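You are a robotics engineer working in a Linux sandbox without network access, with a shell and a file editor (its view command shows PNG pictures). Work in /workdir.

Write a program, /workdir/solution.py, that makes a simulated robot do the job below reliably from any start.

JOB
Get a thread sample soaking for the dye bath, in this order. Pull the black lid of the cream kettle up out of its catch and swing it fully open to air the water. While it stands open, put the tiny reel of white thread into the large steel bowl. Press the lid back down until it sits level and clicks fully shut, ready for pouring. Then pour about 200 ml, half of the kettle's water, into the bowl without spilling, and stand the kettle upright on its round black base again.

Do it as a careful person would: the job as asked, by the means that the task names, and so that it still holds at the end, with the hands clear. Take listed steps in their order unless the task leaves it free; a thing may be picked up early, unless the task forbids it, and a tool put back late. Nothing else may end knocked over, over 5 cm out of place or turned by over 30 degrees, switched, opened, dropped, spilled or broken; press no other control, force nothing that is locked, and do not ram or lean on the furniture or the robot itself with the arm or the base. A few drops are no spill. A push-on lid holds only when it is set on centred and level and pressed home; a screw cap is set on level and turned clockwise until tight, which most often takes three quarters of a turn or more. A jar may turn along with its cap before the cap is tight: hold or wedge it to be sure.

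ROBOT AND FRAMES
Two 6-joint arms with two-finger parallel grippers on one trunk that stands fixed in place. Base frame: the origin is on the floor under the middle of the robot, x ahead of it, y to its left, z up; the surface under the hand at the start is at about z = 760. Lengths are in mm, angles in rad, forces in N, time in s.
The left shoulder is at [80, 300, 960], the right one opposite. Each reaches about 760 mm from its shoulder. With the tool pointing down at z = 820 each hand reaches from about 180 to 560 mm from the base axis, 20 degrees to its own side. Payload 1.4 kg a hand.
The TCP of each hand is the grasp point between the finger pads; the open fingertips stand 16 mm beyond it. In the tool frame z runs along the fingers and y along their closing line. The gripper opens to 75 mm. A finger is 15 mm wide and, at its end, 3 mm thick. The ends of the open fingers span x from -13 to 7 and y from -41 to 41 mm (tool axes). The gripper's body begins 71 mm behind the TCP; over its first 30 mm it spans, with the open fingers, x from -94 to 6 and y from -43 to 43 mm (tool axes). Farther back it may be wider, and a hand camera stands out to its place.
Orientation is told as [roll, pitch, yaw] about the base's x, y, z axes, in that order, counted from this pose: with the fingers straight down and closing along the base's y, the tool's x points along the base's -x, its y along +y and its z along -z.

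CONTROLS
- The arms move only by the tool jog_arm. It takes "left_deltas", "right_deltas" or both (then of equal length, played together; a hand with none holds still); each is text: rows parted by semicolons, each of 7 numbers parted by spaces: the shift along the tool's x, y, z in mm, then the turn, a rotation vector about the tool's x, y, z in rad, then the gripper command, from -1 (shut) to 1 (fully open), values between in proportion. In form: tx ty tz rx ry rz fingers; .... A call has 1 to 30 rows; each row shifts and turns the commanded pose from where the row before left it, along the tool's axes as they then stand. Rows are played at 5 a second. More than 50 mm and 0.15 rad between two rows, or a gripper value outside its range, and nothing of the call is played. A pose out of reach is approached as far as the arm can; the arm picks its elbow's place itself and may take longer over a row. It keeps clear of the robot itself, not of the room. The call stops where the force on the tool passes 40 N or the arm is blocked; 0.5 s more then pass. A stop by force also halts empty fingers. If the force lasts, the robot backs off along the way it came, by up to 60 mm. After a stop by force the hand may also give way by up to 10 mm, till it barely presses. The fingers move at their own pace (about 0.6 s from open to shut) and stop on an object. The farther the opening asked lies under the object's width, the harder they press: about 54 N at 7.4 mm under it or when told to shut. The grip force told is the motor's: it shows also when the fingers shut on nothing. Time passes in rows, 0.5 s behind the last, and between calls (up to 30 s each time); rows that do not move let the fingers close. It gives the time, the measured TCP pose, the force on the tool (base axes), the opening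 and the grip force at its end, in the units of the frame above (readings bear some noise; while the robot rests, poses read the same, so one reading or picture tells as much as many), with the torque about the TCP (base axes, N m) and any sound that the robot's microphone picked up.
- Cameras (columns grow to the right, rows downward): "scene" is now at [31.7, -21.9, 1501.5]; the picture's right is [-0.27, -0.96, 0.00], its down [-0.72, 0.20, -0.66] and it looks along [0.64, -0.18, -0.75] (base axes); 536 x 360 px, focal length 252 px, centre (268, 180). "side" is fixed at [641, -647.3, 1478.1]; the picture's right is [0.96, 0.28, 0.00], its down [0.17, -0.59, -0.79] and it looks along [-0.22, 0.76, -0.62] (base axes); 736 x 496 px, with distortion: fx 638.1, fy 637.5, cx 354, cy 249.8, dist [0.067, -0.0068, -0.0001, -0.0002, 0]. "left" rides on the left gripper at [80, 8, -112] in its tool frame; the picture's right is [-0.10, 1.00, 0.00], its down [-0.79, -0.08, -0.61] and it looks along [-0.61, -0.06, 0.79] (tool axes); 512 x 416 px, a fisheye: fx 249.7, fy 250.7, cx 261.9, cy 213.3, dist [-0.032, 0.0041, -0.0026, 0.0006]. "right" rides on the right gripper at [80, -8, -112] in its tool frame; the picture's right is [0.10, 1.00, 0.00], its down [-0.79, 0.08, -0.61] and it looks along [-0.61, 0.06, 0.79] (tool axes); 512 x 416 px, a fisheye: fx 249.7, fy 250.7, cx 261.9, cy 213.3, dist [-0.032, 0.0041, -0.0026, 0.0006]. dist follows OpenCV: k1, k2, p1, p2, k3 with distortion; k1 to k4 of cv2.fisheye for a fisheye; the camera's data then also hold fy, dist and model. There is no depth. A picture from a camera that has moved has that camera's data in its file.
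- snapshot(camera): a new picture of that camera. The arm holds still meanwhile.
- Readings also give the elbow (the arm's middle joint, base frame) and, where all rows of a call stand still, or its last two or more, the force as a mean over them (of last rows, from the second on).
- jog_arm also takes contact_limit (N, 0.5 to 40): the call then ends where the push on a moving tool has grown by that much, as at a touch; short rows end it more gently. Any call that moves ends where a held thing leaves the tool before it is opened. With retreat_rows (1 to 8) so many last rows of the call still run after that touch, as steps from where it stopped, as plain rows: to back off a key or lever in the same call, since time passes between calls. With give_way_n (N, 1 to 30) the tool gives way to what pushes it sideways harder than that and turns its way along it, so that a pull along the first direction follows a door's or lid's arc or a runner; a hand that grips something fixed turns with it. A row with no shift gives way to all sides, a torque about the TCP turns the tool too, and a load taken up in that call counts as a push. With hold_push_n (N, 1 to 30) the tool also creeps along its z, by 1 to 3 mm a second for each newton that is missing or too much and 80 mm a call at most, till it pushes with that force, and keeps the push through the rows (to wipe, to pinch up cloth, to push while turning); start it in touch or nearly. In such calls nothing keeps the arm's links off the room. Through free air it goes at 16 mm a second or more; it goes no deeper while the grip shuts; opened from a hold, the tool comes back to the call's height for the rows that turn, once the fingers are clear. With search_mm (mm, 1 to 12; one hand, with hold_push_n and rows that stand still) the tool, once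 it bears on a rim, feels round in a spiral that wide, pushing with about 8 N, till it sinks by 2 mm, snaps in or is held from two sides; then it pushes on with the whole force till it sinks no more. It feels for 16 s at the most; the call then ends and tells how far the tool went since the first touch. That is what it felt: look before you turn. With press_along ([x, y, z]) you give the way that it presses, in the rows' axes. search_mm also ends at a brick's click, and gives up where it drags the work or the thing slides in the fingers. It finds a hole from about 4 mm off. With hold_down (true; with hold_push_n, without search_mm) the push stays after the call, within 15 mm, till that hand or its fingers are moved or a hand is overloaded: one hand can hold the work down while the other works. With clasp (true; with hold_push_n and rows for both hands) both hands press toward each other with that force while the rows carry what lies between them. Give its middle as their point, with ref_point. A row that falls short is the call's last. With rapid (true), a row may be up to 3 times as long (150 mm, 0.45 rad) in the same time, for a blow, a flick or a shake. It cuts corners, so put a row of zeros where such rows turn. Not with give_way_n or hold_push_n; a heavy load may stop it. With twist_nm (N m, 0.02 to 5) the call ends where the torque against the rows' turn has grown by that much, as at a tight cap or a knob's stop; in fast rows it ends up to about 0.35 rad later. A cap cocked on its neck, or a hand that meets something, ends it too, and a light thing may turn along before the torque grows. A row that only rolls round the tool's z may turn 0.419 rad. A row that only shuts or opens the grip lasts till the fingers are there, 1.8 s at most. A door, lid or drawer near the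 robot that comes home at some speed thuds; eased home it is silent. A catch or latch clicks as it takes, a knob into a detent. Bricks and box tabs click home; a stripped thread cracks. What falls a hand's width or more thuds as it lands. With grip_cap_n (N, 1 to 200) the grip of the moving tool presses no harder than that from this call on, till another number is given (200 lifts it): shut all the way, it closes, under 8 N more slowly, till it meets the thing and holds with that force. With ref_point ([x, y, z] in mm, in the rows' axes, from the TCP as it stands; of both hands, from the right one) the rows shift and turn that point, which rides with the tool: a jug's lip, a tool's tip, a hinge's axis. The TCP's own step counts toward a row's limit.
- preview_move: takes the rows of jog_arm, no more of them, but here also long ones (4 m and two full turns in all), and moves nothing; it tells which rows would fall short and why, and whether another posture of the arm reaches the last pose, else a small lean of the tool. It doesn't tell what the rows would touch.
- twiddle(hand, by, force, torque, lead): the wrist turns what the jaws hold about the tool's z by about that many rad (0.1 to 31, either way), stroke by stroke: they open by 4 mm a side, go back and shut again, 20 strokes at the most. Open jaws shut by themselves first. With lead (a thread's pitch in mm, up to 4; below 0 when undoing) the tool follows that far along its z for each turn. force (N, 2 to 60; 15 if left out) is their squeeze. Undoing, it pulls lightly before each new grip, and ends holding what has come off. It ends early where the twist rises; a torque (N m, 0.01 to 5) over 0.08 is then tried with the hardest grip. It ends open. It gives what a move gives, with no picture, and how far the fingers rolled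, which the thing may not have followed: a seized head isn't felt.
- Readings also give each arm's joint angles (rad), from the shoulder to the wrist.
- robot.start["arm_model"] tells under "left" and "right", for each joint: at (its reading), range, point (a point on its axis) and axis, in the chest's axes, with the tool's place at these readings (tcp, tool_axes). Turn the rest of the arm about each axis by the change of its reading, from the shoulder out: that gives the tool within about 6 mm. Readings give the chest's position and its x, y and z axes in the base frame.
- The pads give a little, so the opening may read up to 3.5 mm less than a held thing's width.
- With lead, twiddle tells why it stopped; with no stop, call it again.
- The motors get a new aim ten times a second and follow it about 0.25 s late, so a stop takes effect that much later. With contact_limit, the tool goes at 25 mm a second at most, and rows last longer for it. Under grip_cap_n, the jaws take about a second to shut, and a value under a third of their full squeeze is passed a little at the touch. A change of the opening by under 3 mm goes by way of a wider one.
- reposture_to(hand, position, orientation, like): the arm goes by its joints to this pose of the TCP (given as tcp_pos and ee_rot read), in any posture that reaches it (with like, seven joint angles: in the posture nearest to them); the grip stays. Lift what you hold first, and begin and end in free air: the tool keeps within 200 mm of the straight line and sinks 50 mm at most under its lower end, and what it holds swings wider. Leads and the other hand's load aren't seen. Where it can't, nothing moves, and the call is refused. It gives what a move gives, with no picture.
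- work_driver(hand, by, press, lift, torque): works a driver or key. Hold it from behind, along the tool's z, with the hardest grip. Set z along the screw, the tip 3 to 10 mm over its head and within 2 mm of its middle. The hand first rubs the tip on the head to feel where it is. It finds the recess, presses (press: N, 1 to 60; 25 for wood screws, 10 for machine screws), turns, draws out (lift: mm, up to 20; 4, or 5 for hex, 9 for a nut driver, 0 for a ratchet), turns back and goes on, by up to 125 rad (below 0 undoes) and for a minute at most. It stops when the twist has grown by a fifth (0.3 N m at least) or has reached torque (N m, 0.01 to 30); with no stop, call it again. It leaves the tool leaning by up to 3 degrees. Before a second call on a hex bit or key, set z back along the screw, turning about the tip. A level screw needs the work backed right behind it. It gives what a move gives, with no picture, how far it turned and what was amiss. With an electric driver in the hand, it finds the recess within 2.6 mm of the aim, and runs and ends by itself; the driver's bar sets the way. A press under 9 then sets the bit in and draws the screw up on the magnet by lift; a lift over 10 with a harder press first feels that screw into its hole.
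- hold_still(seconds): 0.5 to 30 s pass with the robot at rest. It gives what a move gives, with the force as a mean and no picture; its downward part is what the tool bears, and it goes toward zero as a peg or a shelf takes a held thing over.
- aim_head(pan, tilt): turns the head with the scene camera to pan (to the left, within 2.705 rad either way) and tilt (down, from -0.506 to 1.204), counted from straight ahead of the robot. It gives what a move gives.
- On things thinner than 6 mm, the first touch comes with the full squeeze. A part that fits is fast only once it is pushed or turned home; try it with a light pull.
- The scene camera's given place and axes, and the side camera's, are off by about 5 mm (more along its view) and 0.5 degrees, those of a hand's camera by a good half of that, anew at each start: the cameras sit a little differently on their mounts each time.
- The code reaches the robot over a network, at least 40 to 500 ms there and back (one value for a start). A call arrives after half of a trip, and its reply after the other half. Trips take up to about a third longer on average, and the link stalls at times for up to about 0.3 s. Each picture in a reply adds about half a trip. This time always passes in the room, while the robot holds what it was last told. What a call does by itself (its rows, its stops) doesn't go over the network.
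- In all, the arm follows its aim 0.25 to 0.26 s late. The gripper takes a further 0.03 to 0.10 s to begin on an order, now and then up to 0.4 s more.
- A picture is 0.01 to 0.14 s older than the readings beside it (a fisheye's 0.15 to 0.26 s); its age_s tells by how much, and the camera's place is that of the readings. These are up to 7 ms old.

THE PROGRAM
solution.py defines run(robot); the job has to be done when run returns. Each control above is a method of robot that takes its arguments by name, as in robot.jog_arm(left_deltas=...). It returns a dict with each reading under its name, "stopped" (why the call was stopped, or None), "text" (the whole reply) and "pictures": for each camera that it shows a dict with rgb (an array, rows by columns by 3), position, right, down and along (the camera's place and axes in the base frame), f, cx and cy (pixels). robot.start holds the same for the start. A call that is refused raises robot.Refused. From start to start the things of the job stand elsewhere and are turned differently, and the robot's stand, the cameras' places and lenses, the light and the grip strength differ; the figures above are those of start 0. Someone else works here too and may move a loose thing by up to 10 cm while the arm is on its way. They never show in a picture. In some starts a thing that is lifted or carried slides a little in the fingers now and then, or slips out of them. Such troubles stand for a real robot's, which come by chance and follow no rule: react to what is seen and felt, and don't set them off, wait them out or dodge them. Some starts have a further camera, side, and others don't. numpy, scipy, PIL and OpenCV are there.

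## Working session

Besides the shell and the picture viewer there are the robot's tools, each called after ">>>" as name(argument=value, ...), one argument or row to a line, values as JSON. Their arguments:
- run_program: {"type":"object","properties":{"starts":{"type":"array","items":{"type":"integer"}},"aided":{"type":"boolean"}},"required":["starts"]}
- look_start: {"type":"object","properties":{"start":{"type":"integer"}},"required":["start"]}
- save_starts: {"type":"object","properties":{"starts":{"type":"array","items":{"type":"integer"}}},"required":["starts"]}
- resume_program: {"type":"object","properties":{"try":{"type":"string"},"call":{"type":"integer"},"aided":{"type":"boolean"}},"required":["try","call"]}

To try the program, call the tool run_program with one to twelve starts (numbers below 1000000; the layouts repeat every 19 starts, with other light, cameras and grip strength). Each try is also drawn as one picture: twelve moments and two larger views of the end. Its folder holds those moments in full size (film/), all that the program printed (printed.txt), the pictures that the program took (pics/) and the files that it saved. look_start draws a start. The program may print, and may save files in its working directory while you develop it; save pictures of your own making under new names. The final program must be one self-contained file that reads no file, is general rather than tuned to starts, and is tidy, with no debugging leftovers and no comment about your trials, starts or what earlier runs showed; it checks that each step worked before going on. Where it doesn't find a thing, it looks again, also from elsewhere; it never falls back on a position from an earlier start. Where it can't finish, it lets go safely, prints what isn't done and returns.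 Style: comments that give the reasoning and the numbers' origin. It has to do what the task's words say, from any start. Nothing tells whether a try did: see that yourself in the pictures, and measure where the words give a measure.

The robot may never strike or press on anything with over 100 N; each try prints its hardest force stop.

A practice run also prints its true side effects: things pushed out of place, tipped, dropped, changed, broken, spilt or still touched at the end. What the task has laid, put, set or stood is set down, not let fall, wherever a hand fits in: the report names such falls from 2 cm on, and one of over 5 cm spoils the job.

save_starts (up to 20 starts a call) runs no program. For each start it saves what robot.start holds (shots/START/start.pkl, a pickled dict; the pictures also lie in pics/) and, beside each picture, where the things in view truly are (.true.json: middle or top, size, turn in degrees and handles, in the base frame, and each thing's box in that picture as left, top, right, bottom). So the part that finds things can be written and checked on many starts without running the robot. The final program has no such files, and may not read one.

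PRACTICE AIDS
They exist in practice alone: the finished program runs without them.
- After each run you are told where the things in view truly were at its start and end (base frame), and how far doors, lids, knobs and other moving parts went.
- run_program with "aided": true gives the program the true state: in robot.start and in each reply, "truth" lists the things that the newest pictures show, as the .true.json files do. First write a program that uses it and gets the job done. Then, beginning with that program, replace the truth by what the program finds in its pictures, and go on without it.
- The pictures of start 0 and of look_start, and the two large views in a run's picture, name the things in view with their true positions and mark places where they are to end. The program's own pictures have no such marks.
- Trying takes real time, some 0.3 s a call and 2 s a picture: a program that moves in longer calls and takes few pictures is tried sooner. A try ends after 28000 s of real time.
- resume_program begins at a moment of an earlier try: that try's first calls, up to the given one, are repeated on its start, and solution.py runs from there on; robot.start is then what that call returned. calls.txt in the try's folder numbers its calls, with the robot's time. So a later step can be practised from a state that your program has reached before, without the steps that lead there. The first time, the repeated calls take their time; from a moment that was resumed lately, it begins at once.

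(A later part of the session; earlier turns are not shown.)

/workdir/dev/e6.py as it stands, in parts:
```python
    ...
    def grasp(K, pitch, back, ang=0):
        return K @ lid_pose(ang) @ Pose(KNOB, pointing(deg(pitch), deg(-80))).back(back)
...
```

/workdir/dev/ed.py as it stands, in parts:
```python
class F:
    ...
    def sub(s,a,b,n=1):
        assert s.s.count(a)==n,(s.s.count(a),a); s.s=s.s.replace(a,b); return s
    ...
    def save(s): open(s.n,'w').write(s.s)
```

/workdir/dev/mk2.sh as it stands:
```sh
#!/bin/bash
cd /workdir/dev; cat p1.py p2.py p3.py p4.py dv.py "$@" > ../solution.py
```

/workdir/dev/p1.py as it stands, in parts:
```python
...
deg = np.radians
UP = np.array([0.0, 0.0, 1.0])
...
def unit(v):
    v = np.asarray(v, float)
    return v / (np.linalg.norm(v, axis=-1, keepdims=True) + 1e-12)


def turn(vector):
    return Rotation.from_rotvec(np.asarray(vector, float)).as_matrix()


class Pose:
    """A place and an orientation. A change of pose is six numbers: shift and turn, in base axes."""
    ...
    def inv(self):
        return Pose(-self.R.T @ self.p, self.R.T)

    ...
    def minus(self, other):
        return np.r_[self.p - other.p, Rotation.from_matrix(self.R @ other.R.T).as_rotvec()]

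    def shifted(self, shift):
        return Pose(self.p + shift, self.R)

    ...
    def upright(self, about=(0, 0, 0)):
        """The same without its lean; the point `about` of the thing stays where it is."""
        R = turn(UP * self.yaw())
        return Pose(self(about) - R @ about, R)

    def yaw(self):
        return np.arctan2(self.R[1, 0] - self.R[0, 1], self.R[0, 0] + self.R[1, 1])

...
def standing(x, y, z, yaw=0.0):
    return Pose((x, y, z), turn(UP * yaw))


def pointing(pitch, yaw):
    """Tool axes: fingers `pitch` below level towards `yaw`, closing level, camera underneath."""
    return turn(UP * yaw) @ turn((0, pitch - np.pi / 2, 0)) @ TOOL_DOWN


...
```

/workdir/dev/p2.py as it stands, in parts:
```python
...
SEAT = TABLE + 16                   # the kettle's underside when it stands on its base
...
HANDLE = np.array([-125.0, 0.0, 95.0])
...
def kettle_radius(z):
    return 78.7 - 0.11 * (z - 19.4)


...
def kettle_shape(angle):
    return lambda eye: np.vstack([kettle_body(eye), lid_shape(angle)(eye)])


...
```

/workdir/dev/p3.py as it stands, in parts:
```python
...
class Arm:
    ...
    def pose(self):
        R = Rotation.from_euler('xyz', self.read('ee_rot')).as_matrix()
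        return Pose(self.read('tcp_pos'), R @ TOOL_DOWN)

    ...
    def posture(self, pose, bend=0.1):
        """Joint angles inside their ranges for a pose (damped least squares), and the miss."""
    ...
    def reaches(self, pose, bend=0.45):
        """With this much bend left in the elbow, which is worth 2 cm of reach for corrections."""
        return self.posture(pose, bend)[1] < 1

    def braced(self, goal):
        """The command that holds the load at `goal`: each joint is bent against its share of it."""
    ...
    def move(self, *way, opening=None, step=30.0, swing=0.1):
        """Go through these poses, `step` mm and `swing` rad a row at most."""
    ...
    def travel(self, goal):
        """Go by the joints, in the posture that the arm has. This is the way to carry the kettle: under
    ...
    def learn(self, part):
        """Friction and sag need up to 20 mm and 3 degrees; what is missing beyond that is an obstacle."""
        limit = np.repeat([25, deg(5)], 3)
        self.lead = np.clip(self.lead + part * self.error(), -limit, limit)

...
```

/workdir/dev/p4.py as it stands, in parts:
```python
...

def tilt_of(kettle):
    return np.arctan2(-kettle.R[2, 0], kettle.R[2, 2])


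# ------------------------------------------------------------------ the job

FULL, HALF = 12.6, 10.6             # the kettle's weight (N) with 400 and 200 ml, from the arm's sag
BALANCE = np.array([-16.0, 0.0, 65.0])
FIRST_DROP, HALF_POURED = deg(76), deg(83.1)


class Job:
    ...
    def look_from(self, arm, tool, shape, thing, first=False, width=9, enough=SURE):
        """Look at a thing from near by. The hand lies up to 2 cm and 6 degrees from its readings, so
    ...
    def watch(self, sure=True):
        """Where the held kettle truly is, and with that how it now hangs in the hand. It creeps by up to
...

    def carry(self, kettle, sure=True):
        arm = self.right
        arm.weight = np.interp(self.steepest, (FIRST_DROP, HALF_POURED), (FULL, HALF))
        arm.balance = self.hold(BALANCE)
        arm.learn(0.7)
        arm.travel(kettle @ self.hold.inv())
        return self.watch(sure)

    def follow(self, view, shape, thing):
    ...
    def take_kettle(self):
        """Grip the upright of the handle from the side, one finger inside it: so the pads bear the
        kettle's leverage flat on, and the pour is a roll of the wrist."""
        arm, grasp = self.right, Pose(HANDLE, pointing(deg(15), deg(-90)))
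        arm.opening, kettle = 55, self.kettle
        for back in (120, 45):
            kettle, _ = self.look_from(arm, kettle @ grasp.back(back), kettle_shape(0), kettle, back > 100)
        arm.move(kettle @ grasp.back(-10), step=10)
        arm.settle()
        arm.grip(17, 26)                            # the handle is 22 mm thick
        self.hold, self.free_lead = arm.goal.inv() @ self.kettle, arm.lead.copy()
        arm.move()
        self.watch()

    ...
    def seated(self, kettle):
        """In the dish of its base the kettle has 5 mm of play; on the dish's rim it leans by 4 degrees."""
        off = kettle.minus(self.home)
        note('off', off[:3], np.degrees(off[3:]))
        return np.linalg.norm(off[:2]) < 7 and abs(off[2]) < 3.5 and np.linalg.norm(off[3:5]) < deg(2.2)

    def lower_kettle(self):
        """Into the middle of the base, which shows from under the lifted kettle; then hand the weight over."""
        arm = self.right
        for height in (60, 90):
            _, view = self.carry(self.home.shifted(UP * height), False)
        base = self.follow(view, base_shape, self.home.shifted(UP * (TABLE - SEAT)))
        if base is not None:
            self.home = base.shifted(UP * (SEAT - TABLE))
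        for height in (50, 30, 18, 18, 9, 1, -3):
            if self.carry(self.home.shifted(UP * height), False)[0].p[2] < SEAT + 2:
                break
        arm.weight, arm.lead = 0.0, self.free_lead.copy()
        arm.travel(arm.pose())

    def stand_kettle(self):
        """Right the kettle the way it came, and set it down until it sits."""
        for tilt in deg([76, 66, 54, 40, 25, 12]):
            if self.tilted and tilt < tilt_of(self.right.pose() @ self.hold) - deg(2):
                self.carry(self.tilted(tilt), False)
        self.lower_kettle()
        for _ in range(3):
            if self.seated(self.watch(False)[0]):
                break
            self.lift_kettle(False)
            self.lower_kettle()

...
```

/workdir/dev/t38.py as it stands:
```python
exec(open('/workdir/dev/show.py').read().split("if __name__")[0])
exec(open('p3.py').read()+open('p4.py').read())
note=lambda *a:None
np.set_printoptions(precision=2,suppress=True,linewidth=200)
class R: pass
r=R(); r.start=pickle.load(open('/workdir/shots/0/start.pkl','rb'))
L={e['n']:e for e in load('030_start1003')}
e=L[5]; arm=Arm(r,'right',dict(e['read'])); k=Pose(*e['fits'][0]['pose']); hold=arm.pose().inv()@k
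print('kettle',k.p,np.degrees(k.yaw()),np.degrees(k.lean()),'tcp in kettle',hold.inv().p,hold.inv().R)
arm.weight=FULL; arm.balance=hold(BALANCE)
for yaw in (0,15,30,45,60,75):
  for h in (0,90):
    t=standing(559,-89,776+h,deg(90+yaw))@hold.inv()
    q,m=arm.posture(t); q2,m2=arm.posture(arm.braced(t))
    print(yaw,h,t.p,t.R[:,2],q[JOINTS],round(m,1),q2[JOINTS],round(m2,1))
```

```bash
cd /workdir/dev; cat ed.py; cp p4.py p4_v4.py; cat > /tmp/e.py <<'E'
import sys; sys.path.insert(0,'/workdir/dev')
from ed import F
f=F('/workdir/dev/p4.py')
f.sub('''def tilt_of(kettle):
    return np.arctan2(-kettle.R[2, 0], kettle.R[2, 2])
''','''def tilt_of(kettle):
    return np.arctan2(-kettle.R[2, 0], kettle.R[2, 2])


def low_edge(R):
    """The lowest point of the foot of a kettle that leans like this, in the kettle's frame."""
    return -kettle_radius(20) * unit(R[2] * (1, 1, 0))
''')
f.sub('''BALANCE = np.array([-16.0, 0.0, 65.0])
''','''BALANCE = np.array([-16.0, 0.0, 65.0])
GRASP = Pose(HANDLE, pointing(deg(15), deg(-90)))
''')
f.sub('''    def carry(self, kettle, sure=True):
        arm = self.right
        arm.weight = np.interp(self.steepest, (FIRST_DROP, HALF_POURED), (FULL, HALF))
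        arm.balance = self.hold(BALANCE)
        arm.learn(0.7)
        arm.travel(kettle @ self.hold.inv())
        return self.watch(sure)
''','''    def twist(self):
        """How the kettle has turned in the fingers since they took it."""
        return Pose(R=GRASP.R @ self.hold.R)

    def within_reach(self, kettle):
        """A kettle that has swung down in the fingers may be beyond the wrist to right. It then keeps
        as much of its lean as it must, and the low edge of its foot goes where the pose would have it."""
        twist = self.twist()
        lean = Rotation.from_matrix(twist.upright().R.T @ twist.R).as_rotvec()
        for part in np.linspace(0, 1, 7):
            R = turn(part * lean)
            leaning = kettle @ Pose(low_edge(R) - R @ low_edge(R), R)
            if self.right.reaches(self.right.braced(leaning @ self.hold.inv()), 0.1):
                break
        return leaning

    def carry(self, kettle, sure=True):
        arm = self.right
        arm.weight = np.interp(self.steepest, (FIRST_DROP, HALF_POURED), (FULL, HALF))
        arm.balance = self.hold(BALANCE)
        arm.learn(0.7)
        arm.travel((kettle if sure else self.within_reach(kettle)) @ self.hold.inv())
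        return self.watch(sure)
''')
f.sub('''        arm, grasp = self.right, Pose(HANDLE, pointing(deg(15), deg(-90)))
        arm.opening, kettle = 55, self.kettle
        for back in (120, 45):
            kettle, _ = self.look_from(arm, kettle @ grasp.back(back), kettle_shape(0), kettle, back > 100)
        arm.move(kettle @ grasp.back(-10), step=10)
''','''        arm, kettle = self.right, self.kettle
        arm.opening = 55
        for back in (120, 45):
            kettle, _ = self.look_from(arm, kettle @ GRASP.back(back), kettle_shape(0), kettle, back > 100)
        arm.move(kettle @ GRASP.back(-10), step=10)
''')
f.sub('''            if self.carry(self.home.shifted(UP * height), False)[0].p[2] < SEAT + 2:
                break
        arm.weight, arm.lead = 0.0, self.free_lead.copy()
        arm.travel(arm.pose())
''','''            kettle, _ = self.carry(self.home.shifted(UP * height), False)
            if kettle(low_edge(kettle.R))[2] < SEAT + 1:
                break
        arm.weight, arm.lead = 0.0, self.free_lead.copy()
        arm.travel(Pose((kettle.upright(low_edge(kettle.R)) @ self.hold.inv()).p, arm.pose().R))
''')
f.sub('''            if self.seated(self.watch(False)[0]):
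                break
''','''            if self.seated(self.watch(False)[0]) or np.linalg.norm(self.twist().minus(Pose())) > deg(25):
                break                               # a twisted hold is let go, and the kettle taken anew
''')
f.save()
E
python3 /tmp/e.py; cat >> t38.py <<'E'
J=Job(r); J.right=arm; J.hold=hold
for h in (90,60,0):
    k=J.within_reach(standing(559,-89,776+h,deg(90))); t=k@hold.inv(); print(h,k.p,np.degrees([k.lean(),k.yaw()]),t.p,t.R[:,2],arm.posture(arm.braced(t)))
E
python3 t38.py | tail -3; ./mk2.sh e16.py
```

```text
class F:
    def __init__(s,n): s.n=n; s.s=open(n).read()
    def sub(s,a,b,n=1):
        assert s.s.count(a)==n,(s.s.count(a),a); s.s=s.s.replace(a,b); return s
    def between(s,a,b,new):
        i=s.s.index(a); j=s.s.index(b,i) if b else len(s.s); s.s=s.s[:i]+new+s.s[j:]; return s
    def save(s): open(s.n,'w').write(s.s)
90 [560.61 -87.76 883.78] [13.07 90.  ] [ 602.99 -183.45 1037.3 ] [0.7  0.68 0.19] (array([-0.  ,  0.44,  0.  ,  1.92, -1.4 ,  0.88,  0.24]), np.float64(0.808432319176868))
60 [562.61 -86.22 862.38] [19.6 90. ] [ 618.96 -171.17 1017.72] [0.72 0.69 0.08] (array([ 0.03,  0.46,  0.  ,  1.82, -1.17,  0.86,  0.14]), np.float64(0.4719803956387529))
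0 [562.61 -86.22 802.38] [19.6 90. ] [ 618.96 -171.17  957.72] [0.72 0.69 0.08] (array([ 0.03,  0.61,  0.  ,  1.88, -1.36,  0.86,  0.14]), np.float64(0.4745728886023037))
```

>>> resume_program(
  try="026_start1003",
  call=98,
  aided=true,
)

```text
start 1003: the program ran to its end; ended at 465 s after 165 calls; force stops 0; side effects: none; picture: runs/031_start1003/film.png
truly, at the start (base frame, mm): kettle lid middle [561.0, -93.0, 975.0], turned to -0.0 degrees (shut 0.0, open 82.0); thread spool middle [342.0, 359.0, 781.0], turned -43.0 degrees; dye bowl middle [561.0, 171.0, 822.0], turned -100.0 degrees; kettle middle [560.0, -121.0, 874.0], turned -90.0 degrees; kettle plug middle [540.0, -330.0, 781.0], turned -90.0 degrees; kettle switch middle [463.0, -145.0, 798.0], turned to 0.0 degrees (shut 0.0, open 14.0); kettle base cord middle [569.0, -218.0, 769.0]; kettle base middle [560.0, -90.0, 771.0], turned -90.0 degrees; ball winder crank middle [660.0, -570.0, 823.0], turned to 0.0 degrees (shut 0.0, open 360.0); ball winder core middle [740.0, -130.0, 807.0], turned -90.0 degrees; ball winder core middle [800.0, -210.0, 807.0], turned -90.0 degrees
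truly, at the end (base frame, mm): kettle lid middle [559.0, -92.0, 975.0], turned to -0.0 degrees (shut 0.0, open 82.0); thread spool middle [587.0, 173.0, 778.0], turned 137.0 degrees; dye bowl middle [561.0, 171.0, 822.0], turned -100.0 degrees; kettle middle [559.0, -120.0, 874.0], turned -89.0 degrees; kettle plug middle [540.0, -330.0, 781.0], turned -90.0 degrees; kettle switch middle [463.0, -146.0, 798.0], turned to 0.0 degrees (shut 0.0, open 14.0); ball winder crank middle [660.0, -570.0, 823.0], turned to 0.0 degrees (shut 0.0, open 360.0); kettle base cord middle [569.0, -218.0, 769.0]
truly, parts that move: kettle lid turns from 0 (shut) to 82 (open) degrees: -0 at the start, -0 to -0 on the way, -0 at the end; kettle switch turns from 0 (shut) to 14 (open) degrees: 0 at the start, 0 to 0 on the way, 0 at the end; ball winder crank turns from 0 (shut) to 360 (open) degrees: 0 at the start, 0 to 0 on the way, 0 at the end; ball winder chuck turns from 0 (shut) to 360 (open) degrees: 0 at the start, 0 to 0 on the way, 0 at the end; spool winder run key slides from 0 (shut) to 2 (open) mm: -0 at the start, -0 to -0 on the way, -0 at the end
watch: the kettle has slid in the fingers
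pour: the kettle has slid in the fingers
```

```bash
cd /workdir/dev; grep -v -E 'fit #' ../runs/031_start1003/notes.txt | cut -c1-215 | head -90
```

```text
#1 t=188 watch 0.81 true [568.7 -86.4 829.8] tilt 1.71 lean 16.2 | fit-true [-11.7 -38.  -17.2] [-14.   -2.2  11.5] | err [-12.6  -2.5 -25.3] [-2.1  4.1  0.1] op 35.6 lead [ 4.2 -0.7  6.8] [ 0.1 -0.9 -0.2]
#3 t=192 watch 0.81 true [574.7 -92.5 821.5] tilt 3.54 lean 14.9 | fit-true [-5.4  3.5 -0.3] [-0.4  0.5  1. ] | err [ -7.   -4.1 -12.1] [-1.4  1.2 -0.4] op 21.7 lead [ 4.2 -0.7  6.8] [ 0.1 -0.9 -0.2]
#5 t=196 watch 0.81 true [574.7 -92.7 820.4] tilt 3.57 lean 14.8 | fit-true [-5.3  3.5 -0.2] [-0.2  0.6  0.7] | err [ -6.8  -4.1 -11.6] [-1.3  1.1 -0.3] op 21.7 lead [ 4.2 -0.7  6.8] [ 0.1 -0.9 -0.2]
#5 t=196 TROUBLE watch the kettle has slid in the fingers
#7 t=199 watch 0.81 true [552.6 -92.9 839.7] tilt 0.86 lean 5.9 | fit-true [-1.6  0.9 -1.2] [-0.1  0.3  0.4] | err [1.  3.7 2.8] [ 0.5 -1.2  0.5] op 21.7 lead [-0.6 -3.6 -1.3] [-0.8 -0.1 -0.4]
#9 t=202 watch 0.84 true [556.1 -96.4 854.9] tilt 0.79 lean 5.2 | fit-true [ 0.6  1.  -1.1] [-0.4 -0.3 -0. ] | err [-0.9  2.2 14. ] [ 0.4 -1.1 -0. ] op 21.7 lead [ 0.1 -1.   0.6] [-0.5 -0.9 -0. ]
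#11 t=206 watch 0.80 true [556.8 -93.1 840.5] tilt 0.40 lean 6.6 | fit-true [-2.4  0.4 -0.2] [-1.1 -0.2 -0.3] | err [ 1.2  1.  -5.6] [ 0.4  0.5 -0.1] op 21.7 lead [-0.5  0.6 10.4] [-0.2 -1.7 -0.1]
#13 t=208 watch 0.79 true [560.1 -92.3 813.9] tilt 0.26 lean 7.3 | fit-true [-2.4  0.2 -1. ] [-0.5  0.1  0.4] | err [1.6 1.  1.9] [ 0.6 -0.8  0.2] op 21.7 lead [0.3 1.2 6.5] [ 0.1 -1.3 -0.1]
#15 t=211 watch 0.82 true [564.8 -88.9 814.4] tilt 0.29 lean 8.4 | fit-true [-2.7  0.4 -0.8] [-0.3  0.3  0.5] | err [-1.  -0.7 -7.6] [-0.   1.5 -0.3] op 21.7 lead [1.4 1.9 7.9] [ 0.5 -1.9  0. ]
#17 t=215 watch 0.83 true [564.1 -88.7 813.2] tilt 0.19 lean 8.8 | fit-true [-3.   0.8 -0.8] [-0.4  0.2  0.3] | err [-0.8 -0.5 -5.2] [-0.2  1.2 -0.3] op 21.7 lead [0.7 1.4 2.5] [ 0.5 -0.9 -0.2]
#19 t=218 watch 0.82 true [560.3 -88.8 800.3] tilt 0.23 lean 10.2 | fit-true [-3.2  0.1 -0.6] [-0.5  0.5  0.2] | err [ 1.  -1.6 -0.9] [ 0.1 -0.4 -0.1] op 21.7 lead [ 0.2  1.1 -1.1] [ 0.4 -0.1 -0.4]
#21 t=220 watch 0.81 true [562.4 -90.7 789.5] tilt 0.47 lean 10.5 | fit-true [-3.1  0.3 -0.4] [-0.4  0.2  0.6] | err [0.6 0.5 2.1] [ 0.1 -0.7  0.5] op 21.7 lead [ 0.8 -0.1 -1.7] [ 0.4 -0.4 -0.4]
#23 t=223 watch 0.81 true [565.5 -88.9 778.1] tilt -0.69 lean 1.5 | fit-true [-3.8  1.1 -0.6] [0.1 1.3 0.4] | err [-2.   2.1  5.1] [ 2.4 -0.1 -0.4] op 21.4 lead [ 0.2 -2.  -3. ] [0. 0. 0.]
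#25 t=226 watch 0.82 true [564.7 -88.2 778.1] tilt -0.92 lean 1.6 | fit-true [-1.8 -0.6 -0.6] [-0.7  0.3  0.1] | err [-0.9  1.6  5.4] [ 2.4 -0.  -0.6] op 21.4 lead [ 0.2 -2.  -3. ] [0. 0. 0.]
#25 t=226 off [4.7 0.8 1.4] [ 0.2  1.8 -2.5]
#31 t=240 survey 0.91 0.86 <[559.7 -89.3 787. ] [-0.1  0.2 87.5]> <[561.2 168.8 769.6] [ 0.1 -0.6 -0. ]>
#34 t=251 levelled 0.88 <[561.7 -90.7 775.3] [ 0.1  0.5 88.1]> <[560.3 166.3 759.5] [-0.3  0.  -0. ]>
#48 t=271 watch 0.83 true [563.6 -92.  776. ] tilt 0.07 lean -0.1 | fit-true [-3.3 -0.9 -0.6] [-0.6  0.1  0.5] | err [-0.2 -0.3 -0.2] [ 0.5  0.  -0.5] op 21.6 lead [0.4 0.8 4.4] [ 0.1 -0.5  0.1]
#50 t=274 watch 0.83 true [564.  -89.9 777.6] tilt -0.76 lean -0.1 | fit-true [-3.3 -1.2 -0.7] [-0.7 -0.   0.2] | err [-2.1 -1.9 -6. ] [-0.7  1.   0.2] op 21.6 lead [0.3 0.6 4.3] [ 0.5 -0.5 -0.2]
#52 t=277 watch 0.84 true [551.6 -81.5 804.4] tilt -4.06 lean 3.1 | fit-true [  4.8 -30.8 -13.8] [-15.9  -2.9   2.9] | err [-10.1 -10.5 -26.5] [-5.5  4.8 -0.3] op 37.3 lead [-1.2 -0.7  0.1] [-0.   0.2 -0. ]
#54 t=282 watch 0.85 true [548.2 -86.  796.8] tilt -2.46 lean 3.9 | fit-true [-0.2 -4.7 -0.8] [-2.  -0.8  0.6] | err [ -4.7  -3.5 -15.1] [-1.1  2.1 -0.4] op 21.3 lead [-1.2 -0.7  0.1] [-0.   0.2 -0. ]
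#56 t=286 watch 0.87 true [548.2 -86.6 796.2] tilt -2.25 lean 4.0 | fit-true [-3.  -1.6 -1.1] [-0.7  0.2  0.5] | err [ -4.3  -3.3 -14.3] [-1.1  2.  -0.3] op 21.3 lead [-1.2 -0.7  0.1] [-0.   0.2 -0. ]
#56 t=286 TROUBLE pour the kettle has slid in the fingers
#58 t=289 watch 0.86 true [552.6 -97.8 821.3] tilt 0.20 lean 2.0 | fit-true [-2.6 -0.9 -0.8] [-0.7 -0.2  0.3] | err [ 5.6  5.9 13.4] [ 0.9 -2.   0.4] op 21.3 lead [ -4.2  -3.1 -10. ] [-0.8  1.6 -0.3]
#60 t=291 watch 0.85 true [553.9 -92.7 848.3] tilt 0.30 lean 2.4 | fit-true [-2.8 -0.6 -1.4] [-0.6  0.   0.5] | err [ 3.5  2.3 16.9] [ 0.9 -2.2  0.3] op 21.3 lead [-0.2  1.1 -0.6] [-0.2  0.2  0. ]
#62 t=294 watch 0.85 true [565.6 -86.9 845.6] tilt -1.04 lean -1.2 | fit-true [-0.8 -0.6  0.3] [-0.7 -0.3  0.2] | err [ -6.5  -1.1 -18.5] [-0.4  1.4 -0.1] op 21.3 lead [ 2.3  2.7 11.2] [ 0.5 -1.3  0.2]
#64 t=297 watch 0.88 true [555.5 -90.7 803.9] tilt -0.29 lean 0.8 | fit-true [-2.8 -1.1 -1.3] [-0.5  0.1  0.5] | err [ 3.  -1.1  3.8] [ 0.4 -0.8 -0.1] op 21.3 lead [-2.3  2.  -1.7] [ 0.2 -0.3  0.2]
#66 t=299 watch 0.86 true [561.  -88.6 797.9] tilt -0.85 lean -0.5 | fit-true [-2.1 -1.1 -0.6] [-0.7 -0.1  0.2] | err [-1.3 -0.1 -2.8] [-0.1  0.4 -0.1] op 21.3 lead [-0.2  1.2  0.9] [ 0.4 -0.9  0.2]
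#68 t=302 watch 0.86 true [560.8 -88.6 797.5] tilt -0.83 lean -0.4 | fit-true [-2.5 -0.9 -0.8] [-0.8 -0.1  0.3] | err [-0.7 -0.5 -2.4] [-0.1  0.5  0. ] op 21.3 lead [-1.1  1.1 -1. ] [ 0.4 -0.6  0.1]
#70 t=305 watch 0.89 true [558.5 -89.4 785.4] tilt -0.62 lean 0.1 | fit-true [-2.7 -1.4 -0.6] [-0.8  0.   0.3] | err [ 0.5  0.1 -0.1] [ 0.1 -0.2 -0. ] op 21.3 lead [-1.6  0.7 -2.7] [ 0.3 -0.3  0.1]
#72 t=307 watch 0.89 true [558.4 -89.6 777.9] tilt -0.52 lean 0.2 | fit-true [-2.9 -0.8 -0.5] [-0.7  0.1  0.4] | err [ 0.8 -0.  -0.5] [ 0.3 -0.3  0.1] op 21.3 lead [-1.2  0.8 -2.8] [ 0.4 -0.4  0.1]
#74 t=310 watch 0.88 true [557.5 -89.9 776. ] tilt 0.06 lean -0.1 | fit-true [-3.1 -0.5 -0.9] [-0.2  0.3  0.1] | err [1.4 0.6 3.9] [ 1.4 -1.  -0.4] op 21.6 lead [0.4 0.8 4.4] [ 0.1 -0.5  0.1]
#74 t=310 off [-2.2 -0.  -0.9] [-0.3  0.2  0.1]
#80 t=323 survey 0.90 0.87 <[552.1 -89.8 787.4] [-0.2  0.1 90.4]> <[561.1 168.8 769.7] [ 0.1 -0.6 -0. ]>
#82 t=333 levelled 0.90 <[554.8 -90.5 775.7] [ 0.1  0.6 90.9]> <[558.7 166.2 759.9] [-0.2  0.1  0.1]>
#92 t=349 watch 0.86 true [557.6 -91.8 776.1] tilt 0.02 lean -0.1 | fit-true [-3.2 -0.1 -0.4] [-0.5  0.1  0. ] | err [-0.3 -0.5 -0.1] [ 0.5 -0.  -0.3] op 21.7 lead [ 1.2 -0.8 -4.2] [-0.4  0.4  0.1]
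#94 t=351 watch 0.84 true [557.3 -90.3 776.5] tilt -0.37 lean -0.1 | fit-true [-2.8 -0.9  0.1] [-0.7  0.  -0.1] | err [-2.2 -1.5 -5.7] [-0.6  1.  -0.1] op 21.7 lead [ 0.9 -1.2 -4.3] [-0.   0.4 -0.1]
#96 t=354 watch 0.85 true [548.6 -93.4 785.3] tilt 0.21 lean 2.2 | fit-true [-2.4 -0.7 -0.2] [-0.7  0.1  0.4] | err [ 4.9  1.4 18. ] [ 0.9 -2.2 -0.2] op 21.7 lead [-0.6 -2.2 -8.3] [-0.5  1.1 -0.2]
#98 t=357 watch 0.82 true [556.2 -93.  825.7] tilt -0.42 lean 1.5 | fit-true [-0.5 -0.7  1.8] [-1.  -0.8  0.6] | err [-1.   0.9  7.3] [ 0.3 -1.   0.2] op 21.7 lead [ 2.9 -1.3  4.3] [ 0.2 -0.5 -0.3]
#98 t=357 plan 0.45 15.00 0.00
#100 t=359 watch 0.80 true [ 555.4 -106.2  842.6] tilt 11.23 lean 1.3 | fit-true [-2.1 -1.2 -0.7] [-1.   0.1  0.6] | err [-1.8  3.   6.7] [ 0.3 -0.5  0.2] op 21.4 lead [ 2.1 -0.6  9.4] [ 0.4 -1.2 -0.2]
#102 t=362 watch 0.77 true [ 552.2 -108.1  870. ] tilt 24.86 lean 0.5 | fit-true [-2.3 -0.6 -0.6] [-0.8  0.1  0.5] | err [-2.6 -0.8  3.5] [ 0.9 -0.4 -0.2] op 21.4 lead [ 0.9  1.5 14.1] [ 0.5 -1.6 -0. ]
#104 t=366 watch 0.78 true [ 551.9 -106.6  905.9] tilt 36.80 lean -1.5 | fit-true [-2.9  0.  -0.7] [-0.8  0.2  0.5] | err [  0.9  -0.4 -14.7] [-0.1  1.   0.1] op 21.4 lead [-0.9  0.9 16.6] [ 1.2 -1.8 -0.2]
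#106 t=368 watch 0.77 true [ 542.3 -102.3  904.4] tilt 49.57 lean -0.0 | fit-true [-2.9 -0.7 -0.9] [-0.3  0.7  0.4] | err [ 2.9  2.5 -2.2] [ 0.5 -0.2 -0. ] op 21.4 lead [-0.3  0.6  6.3] [ 1.1 -1.1 -0.1]
#108 t=372 watch 0.73 true [ 544.  -111.8  917.1] tilt 60.04 lean -0.0 | fit-true [-2.4 -1.1 -0.6] [-0.3  0.4  0.4] | err [ 0.8  2.4 -0.2] [ 0.6 -0.8  0.1] op 21.4 lead [1.7 2.4 4.8] [ 1.4 -1.2 -0.2]
#110 t=375 watch 0.77 true [ 546.9 -107.9  933.1] tilt 67.53 lean -0.4 | fit-true [-2.7 -1.7 -0.2] [-0.6  0.6  0.2] | err [-1.  -0.6 -0.7] [ 0.3 -0.  -0. ] op 21.4 lead [2.3 4.1 4.6] [ 1.8 -1.8 -0.1]
#112 t=378 watch 0.75 true [ 547.3 -107.4  941. ] tilt 71.26 lean -0.8 | fit-true [-2.1 -1.7 -0.7] [-0.3  0.7  0.2] | err [-0.4  0.  -0.9] [-0.2  0.1  0.2] op 21.4 lead [1.6 3.6 4.2] [ 2.  -1.8 -0.1]
#114 t=382 watch 0.71 true [ 545.9 -105.9  946.8] tilt 73.92 lean -0.7 | fit-true [-1.8 -2.2 -0.5] [-0.5  0.7  0.1] | err [-0.5 -0.2 -0.6] [-0.   0.   0.1] op 21.1 lead [1.3 3.6 3.6] [ 1.9 -1.7  0. ]
#116 t=384 watch 0.68 true [ 546.2 -105.   950.8] tilt 75.33 lean -0.9 | fit-true [-2.2 -2.1 -0.2] [-0.4  0.6 -0.2] | err [-0.2  0.1 -1.1] [-0.2  0.3 -0. ] op 21.1 lead [0.9 3.5 3.1] [ 1.8 -1.7  0.1]
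#118 t=387 watch 0.70 true [ 546.7 -104.4  954.8] tilt 76.77 lean -1.0 | fit-true [-2.1 -1.4 -0.5] [-0.4  0.8  0.2] | err [-0.3  0.5 -0.7] [-0.3  0.2  0.1] op 21.1 lead [0.8 3.6 2.4] [ 1.7 -1.5  0.1]
#120 t=390 watch 0.71 true [ 546.4 -104.6  959.9] tilt 78.58 lean -1.0 | fit-true [-1.8 -2.  -0.3] [-0.5  0.5  0. ] | err [ 0.1 -0.1 -1. ] [ 0.1  0.3 -0.1] op 21.1 lead [0.6 3.9 1.9] [ 1.5 -1.4  0.1]
#122 t=394 watch 0.71 true [ 545.6 -100.3  963.3] tilt 79.49 lean -0.9 | fit-true [-1.8 -1.9 -0.3] [-0.4  0.6  0.1] | err [ 0.4 -0.5 -1.5] [-0.6  0.4  0.1] op 21.1 lead [0.7 3.9 1.2] [ 1.6 -1.2  0.1]
#124 t=396 watch 0.70 true [ 544.2 -101.7  966.2] tilt 81.18 lean -1.9 | fit-true [-1.3 -2.  -0.3] [-0.5  0.6  0.1] | err [-0.1  0.3  0.6] [ 0.1 -0.1  0.3] op 20.6 lead [1.  3.6 0.2] [ 1.1 -0.9  0.1]
#126 t=399 watch 0.71 true [ 544.7 -100.7  970. ] tilt 82.29 lean -1.1 | fit-true [-1.5 -2.3 -0.4] [-0.3  0.5 -0.2] | err [ 1.1  1.4 -0.6] [-0.3  0.5  0.4] op 20.7 lead [0.9 3.8 0.6] [ 1.2 -1.   0.3]
#128 t=402 watch 0.71 true [ 544.4 -100.1  971.1] tilt 82.74 lean -0.5 | fit-true [-1.4 -2.3 -0.2] [-0.4  0.4 -0.2] | err [ 0.1  0.6 -1.4] [0.  0.1 0.3] op 20.7 lead [1.7 4.8 0.2] [ 1.1 -0.7  0.6]
#130 t=413 watch 0.72 true [545.  -99.  971.5] tilt 82.67 lean -0.8 | fit-true [-1.8 -2.3 -0.6] [-0.3  0.7 -0.2] | err [ 0.2 -0.3 -1.6] [-0.1  0.1  0.3] op 20.7 lead [1.7 4.8 0.2] [ 1.1 -0.7  0.6]
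#132 t=416 watch 0.72 true [546.8 -96.5 933.8] tilt 76.76 lean 0.5 | fit-true [-2.1 -2.1 -0.4] [-0.3  0.8 -0. ] | err [-3.7 -9.2 17.7] [ 0.8 -1.1 -0.8] op 20.7 lead [ 1.8  4.6 -0.9] [ 1.  -0.6  0.8]
#134 t=418 watch 0.76 true [ 549.9 -107.3  932.8] tilt 65.23 lean -1.3 | fit-true [-0.8 -0.8  1.1] [-0.2  0.2  0.2] | err [-1.6 -2.  -6.4] [-0.9  1.   0.2] op 20.7 lead [-0.8 -1.8 11.5] [ 1.6 -1.3  0.2]
#136 t=421 watch 0.74 true [ 544.1 -102.9  904.3] tilt 54.27 lean 0.1 | fit-true [-0.4  0.3  1.2] [-0.1  0.   0.5] | err [-1.3  0.1  3.4] [ 0.2 -0.3 -0.4] op 20.7 lead [-1.9 -3.2  7. ] [ 1.  -0.6  0.4]
#138 t=423 watch 0.79 true [ 550.2 -112.1  892.8] tilt 40.07 lean -0.2 | fit-true [-2.8 -0.9 -0.5] [-0.8  0.3  0.6] | err [-1.1  2.1 -1.2] [-0.3 -0.1  0.2] op 20.7 lead [-2.8 -3.2  9.4] [ 1.1 -0.9  0.1]
#140 t=426 watch 0.78 true [ 550.6 -110.9  874.5] tilt 24.31 lean 0.6 | fit-true [-2.2 -0.5 -1.2] [-0.7  0.2  0.7] | err [0.9 1.  2.4] [ 0.  -0.8  0. ] op 20.7 lead [-3.6 -1.7  8.5] [ 0.8 -1.   0.3]
#142 t=428 watch 0.82 true [ 555.3 -101.   870.2] tilt 10.85 lean -1.3 | fit-true [-1.6 -0.9 -0.7] [-1.  -0.2 -0. ] | err [  1.9  -0.4 -15.2] [-0.5  1.2 -0.5] op 20.7 lead [-3.  -1.  10.2] [ 0.8 -1.5  0.3]
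#144 t=431 watch 0.82 true [554.  -90.3 834.8] tilt -0.69 lean 0.8 | fit-true [-2.5 -0.1 -0.6] [-0.9  0.   0.1] | err [3.5 0.8 2.1] [ 0.1 -0.8 -0.1] op 20.7 lead [-1.7 -1.3 -0.4] [ 0.5 -0.7 -0. ]
#146 t=434 watch 0.82 true [552.9 -89.7 846.8] tilt -1.08 lean 1.6 | fit-true [-1.7 -1.2 -0.9] [-1.2 -0.1 -0. ] | err [ 3.6  0.1 19.2] [ 0.  -1.4  0.1] op 20.7 lead [ 0.8 -0.8  1. ] [ 0.6 -1.2 -0.1]
#148 t=436 watch 0.80 true [568.4 -86.  848.5] tilt -1.93 lean -2.1 | fit-true [-2.7  0.2 -1.1] [-0.7  0.1 -0.1] | err [ -6.5  -2.  -19.5] [-0.8  2.2 -0.3] op 20.7 lead [ 3.4 -0.7 14.4] [ 0.6 -2.2 -0. ]
#150 t=439 watch 0.81 true [555.9 -91.  804.8] tilt -0.96 lean 2.4 | fit-true [-1.7  0.1  0.9] [-0.7 -1.1  1.4] | err [ 1.5 -0.2 -0.3] [-0.4 -0.4 -0.1] op 20.8 lead [-1.2 -2.1  0.8] [ 0.1 -0.7 -0.2]
#152 t=441 watch 0.81 true [559.3 -90.3 797.4] tilt -1.20 lean 1.1 | fit-true [-2.  -0.8 -0.7] [-0.9 -0.   0.6] | err [-0.6  0.2 -3.8] [-0.5  0.2  0.1] op 20.4 lead [-0.2 -2.2  0.6] [-0.2 -1.  -0.3]
#154 t=444 watch 0.83 true [561.  -90.9 795. ] tilt -0.50 lean -0.2 | fit-true [-2.2 -0.9 -0.5] [-0.7  0.   0.2] | err [-0.1  2.1 -1.2] [0.3 0.3 0.3] op 20.4 lead [-0.6 -2.1 -2.1] [-0.5 -0.8 -0.2]
#156 t=446 watch 0.83 true [559.5 -88.6 785.7] tilt -0.81 lean -0.1 | fit-true [-2.5 -0.4 -0. ] [-0.9 -0.1  0.1] | err [-0.3 -0.5 -0.5] [ 0.1  0.2 -0. ] op 20.4 lead [-0.7 -0.6 -2.9] [-0.3 -0.6  0. ]
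#158 t=449 watch 0.86 true [559.6 -88.9 776.9] tilt -0.77 lean -0.1 | fit-true [-2.3 -1.1 -0.7] [-0.6  0.2  0.1] | err [ 0.4 -1.3 -0. ] [ 0.1  0.  -0.2] op 20.4 lead [-0.9 -1.  -3.3] [-0.3 -0.4  0. ]
#160 t=451 watch 0.84 true [558.6 -89.1 776.1] tilt -0.03 lean -0.1 | fit-true [-3.2  0.  -0.7] [-0.2  0.5 -0. ] | err [0.8 0.3 3.3] [ 1.2 -0.6 -0.6] op 20.4 lead [ 1.2 -0.8 -4.2] [-0.4  0.4  0.1]
#160 t=451 off [-2.   1.1 -0.6] [-0.2  0.3  0.2]
#164 t=460 off [-1.   0.8 -0.7] [-0.4  0.2  0.9]
```

>>> resume_program(
  try="030_start1003",
  call=102,
  aided=true,
)

```text
start 1003: the program ran to its end; ended at 516 s after 188 calls; force stops 0; side effects: none; picture: runs/032_start1003/film.png
truly, at the start (base frame, mm): kettle lid middle [561.0, -93.0, 975.0], turned to -0.0 degrees (shut 0.0, open 82.0); thread spool middle [342.0, 359.0, 781.0], turned -43.0 degrees; dye bowl middle [561.0, 171.0, 822.0], turned -100.0 degrees; kettle middle [560.0, -121.0, 874.0], turned -90.0 degrees; kettle plug middle [540.0, -330.0, 781.0], turned -90.0 degrees; kettle switch middle [463.0, -145.0, 798.0], turned to 0.0 degrees (shut 0.0, open 14.0); kettle base cord middle [569.0, -218.0, 769.0]; kettle base middle [560.0, -90.0, 771.0], turned -90.0 degrees; ball winder crank middle [660.0, -570.0, 823.0], turned to 0.0 degrees (shut 0.0, open 360.0); ball winder core middle [740.0, -130.0, 807.0], turned -90.0 degrees; ball winder core middle [800.0, -210.0, 807.0], turned -90.0 degrees
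truly, at the end (base frame, mm): kettle lid middle [561.0, -96.0, 975.0], turned to -0.0 degrees (shut 0.0, open 82.0); thread spool middle [587.0, 173.0, 778.0], turned 137.0 degrees; dye bowl middle [561.0, 171.0, 822.0], turned -100.0 degrees; kettle middle [561.0, -124.0, 874.0], turned -90.0 degrees; kettle plug middle [540.0, -330.0, 781.0], turned -90.0 degrees; ball winder crank middle [660.0, -570.0, 823.0], turned to 0.0 degrees (shut 0.0, open 360.0); kettle switch middle [464.0, -148.0, 798.0], turned to 0.0 degrees (shut 0.0, open 14.0); kettle base cord middle [569.0, -218.0, 769.0]
truly, parts that move: kettle lid turns from 0 (shut) to 82 (open) degrees: -0 at the start, -0 to -0 on the way, -0 at the end; kettle switch turns from 0 (shut) to 14 (open) degrees: 0 at the start, 0 to 0 on the way, 0 at the end; ball winder crank turns from 0 (shut) to 360 (open) degrees: 0 at the start, 0 to 0 on the way, 0 at the end; ball winder chuck turns from 0 (shut) to 360 (open) degrees: 0 at the start, 0 to 0 on the way, 0 at the end; spool winder run key slides from 0 (shut) to 2 (open) mm: -0 at the start, -0 to -0 on the way, -0 at the end
watch: the kettle has slid in the fingers
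```

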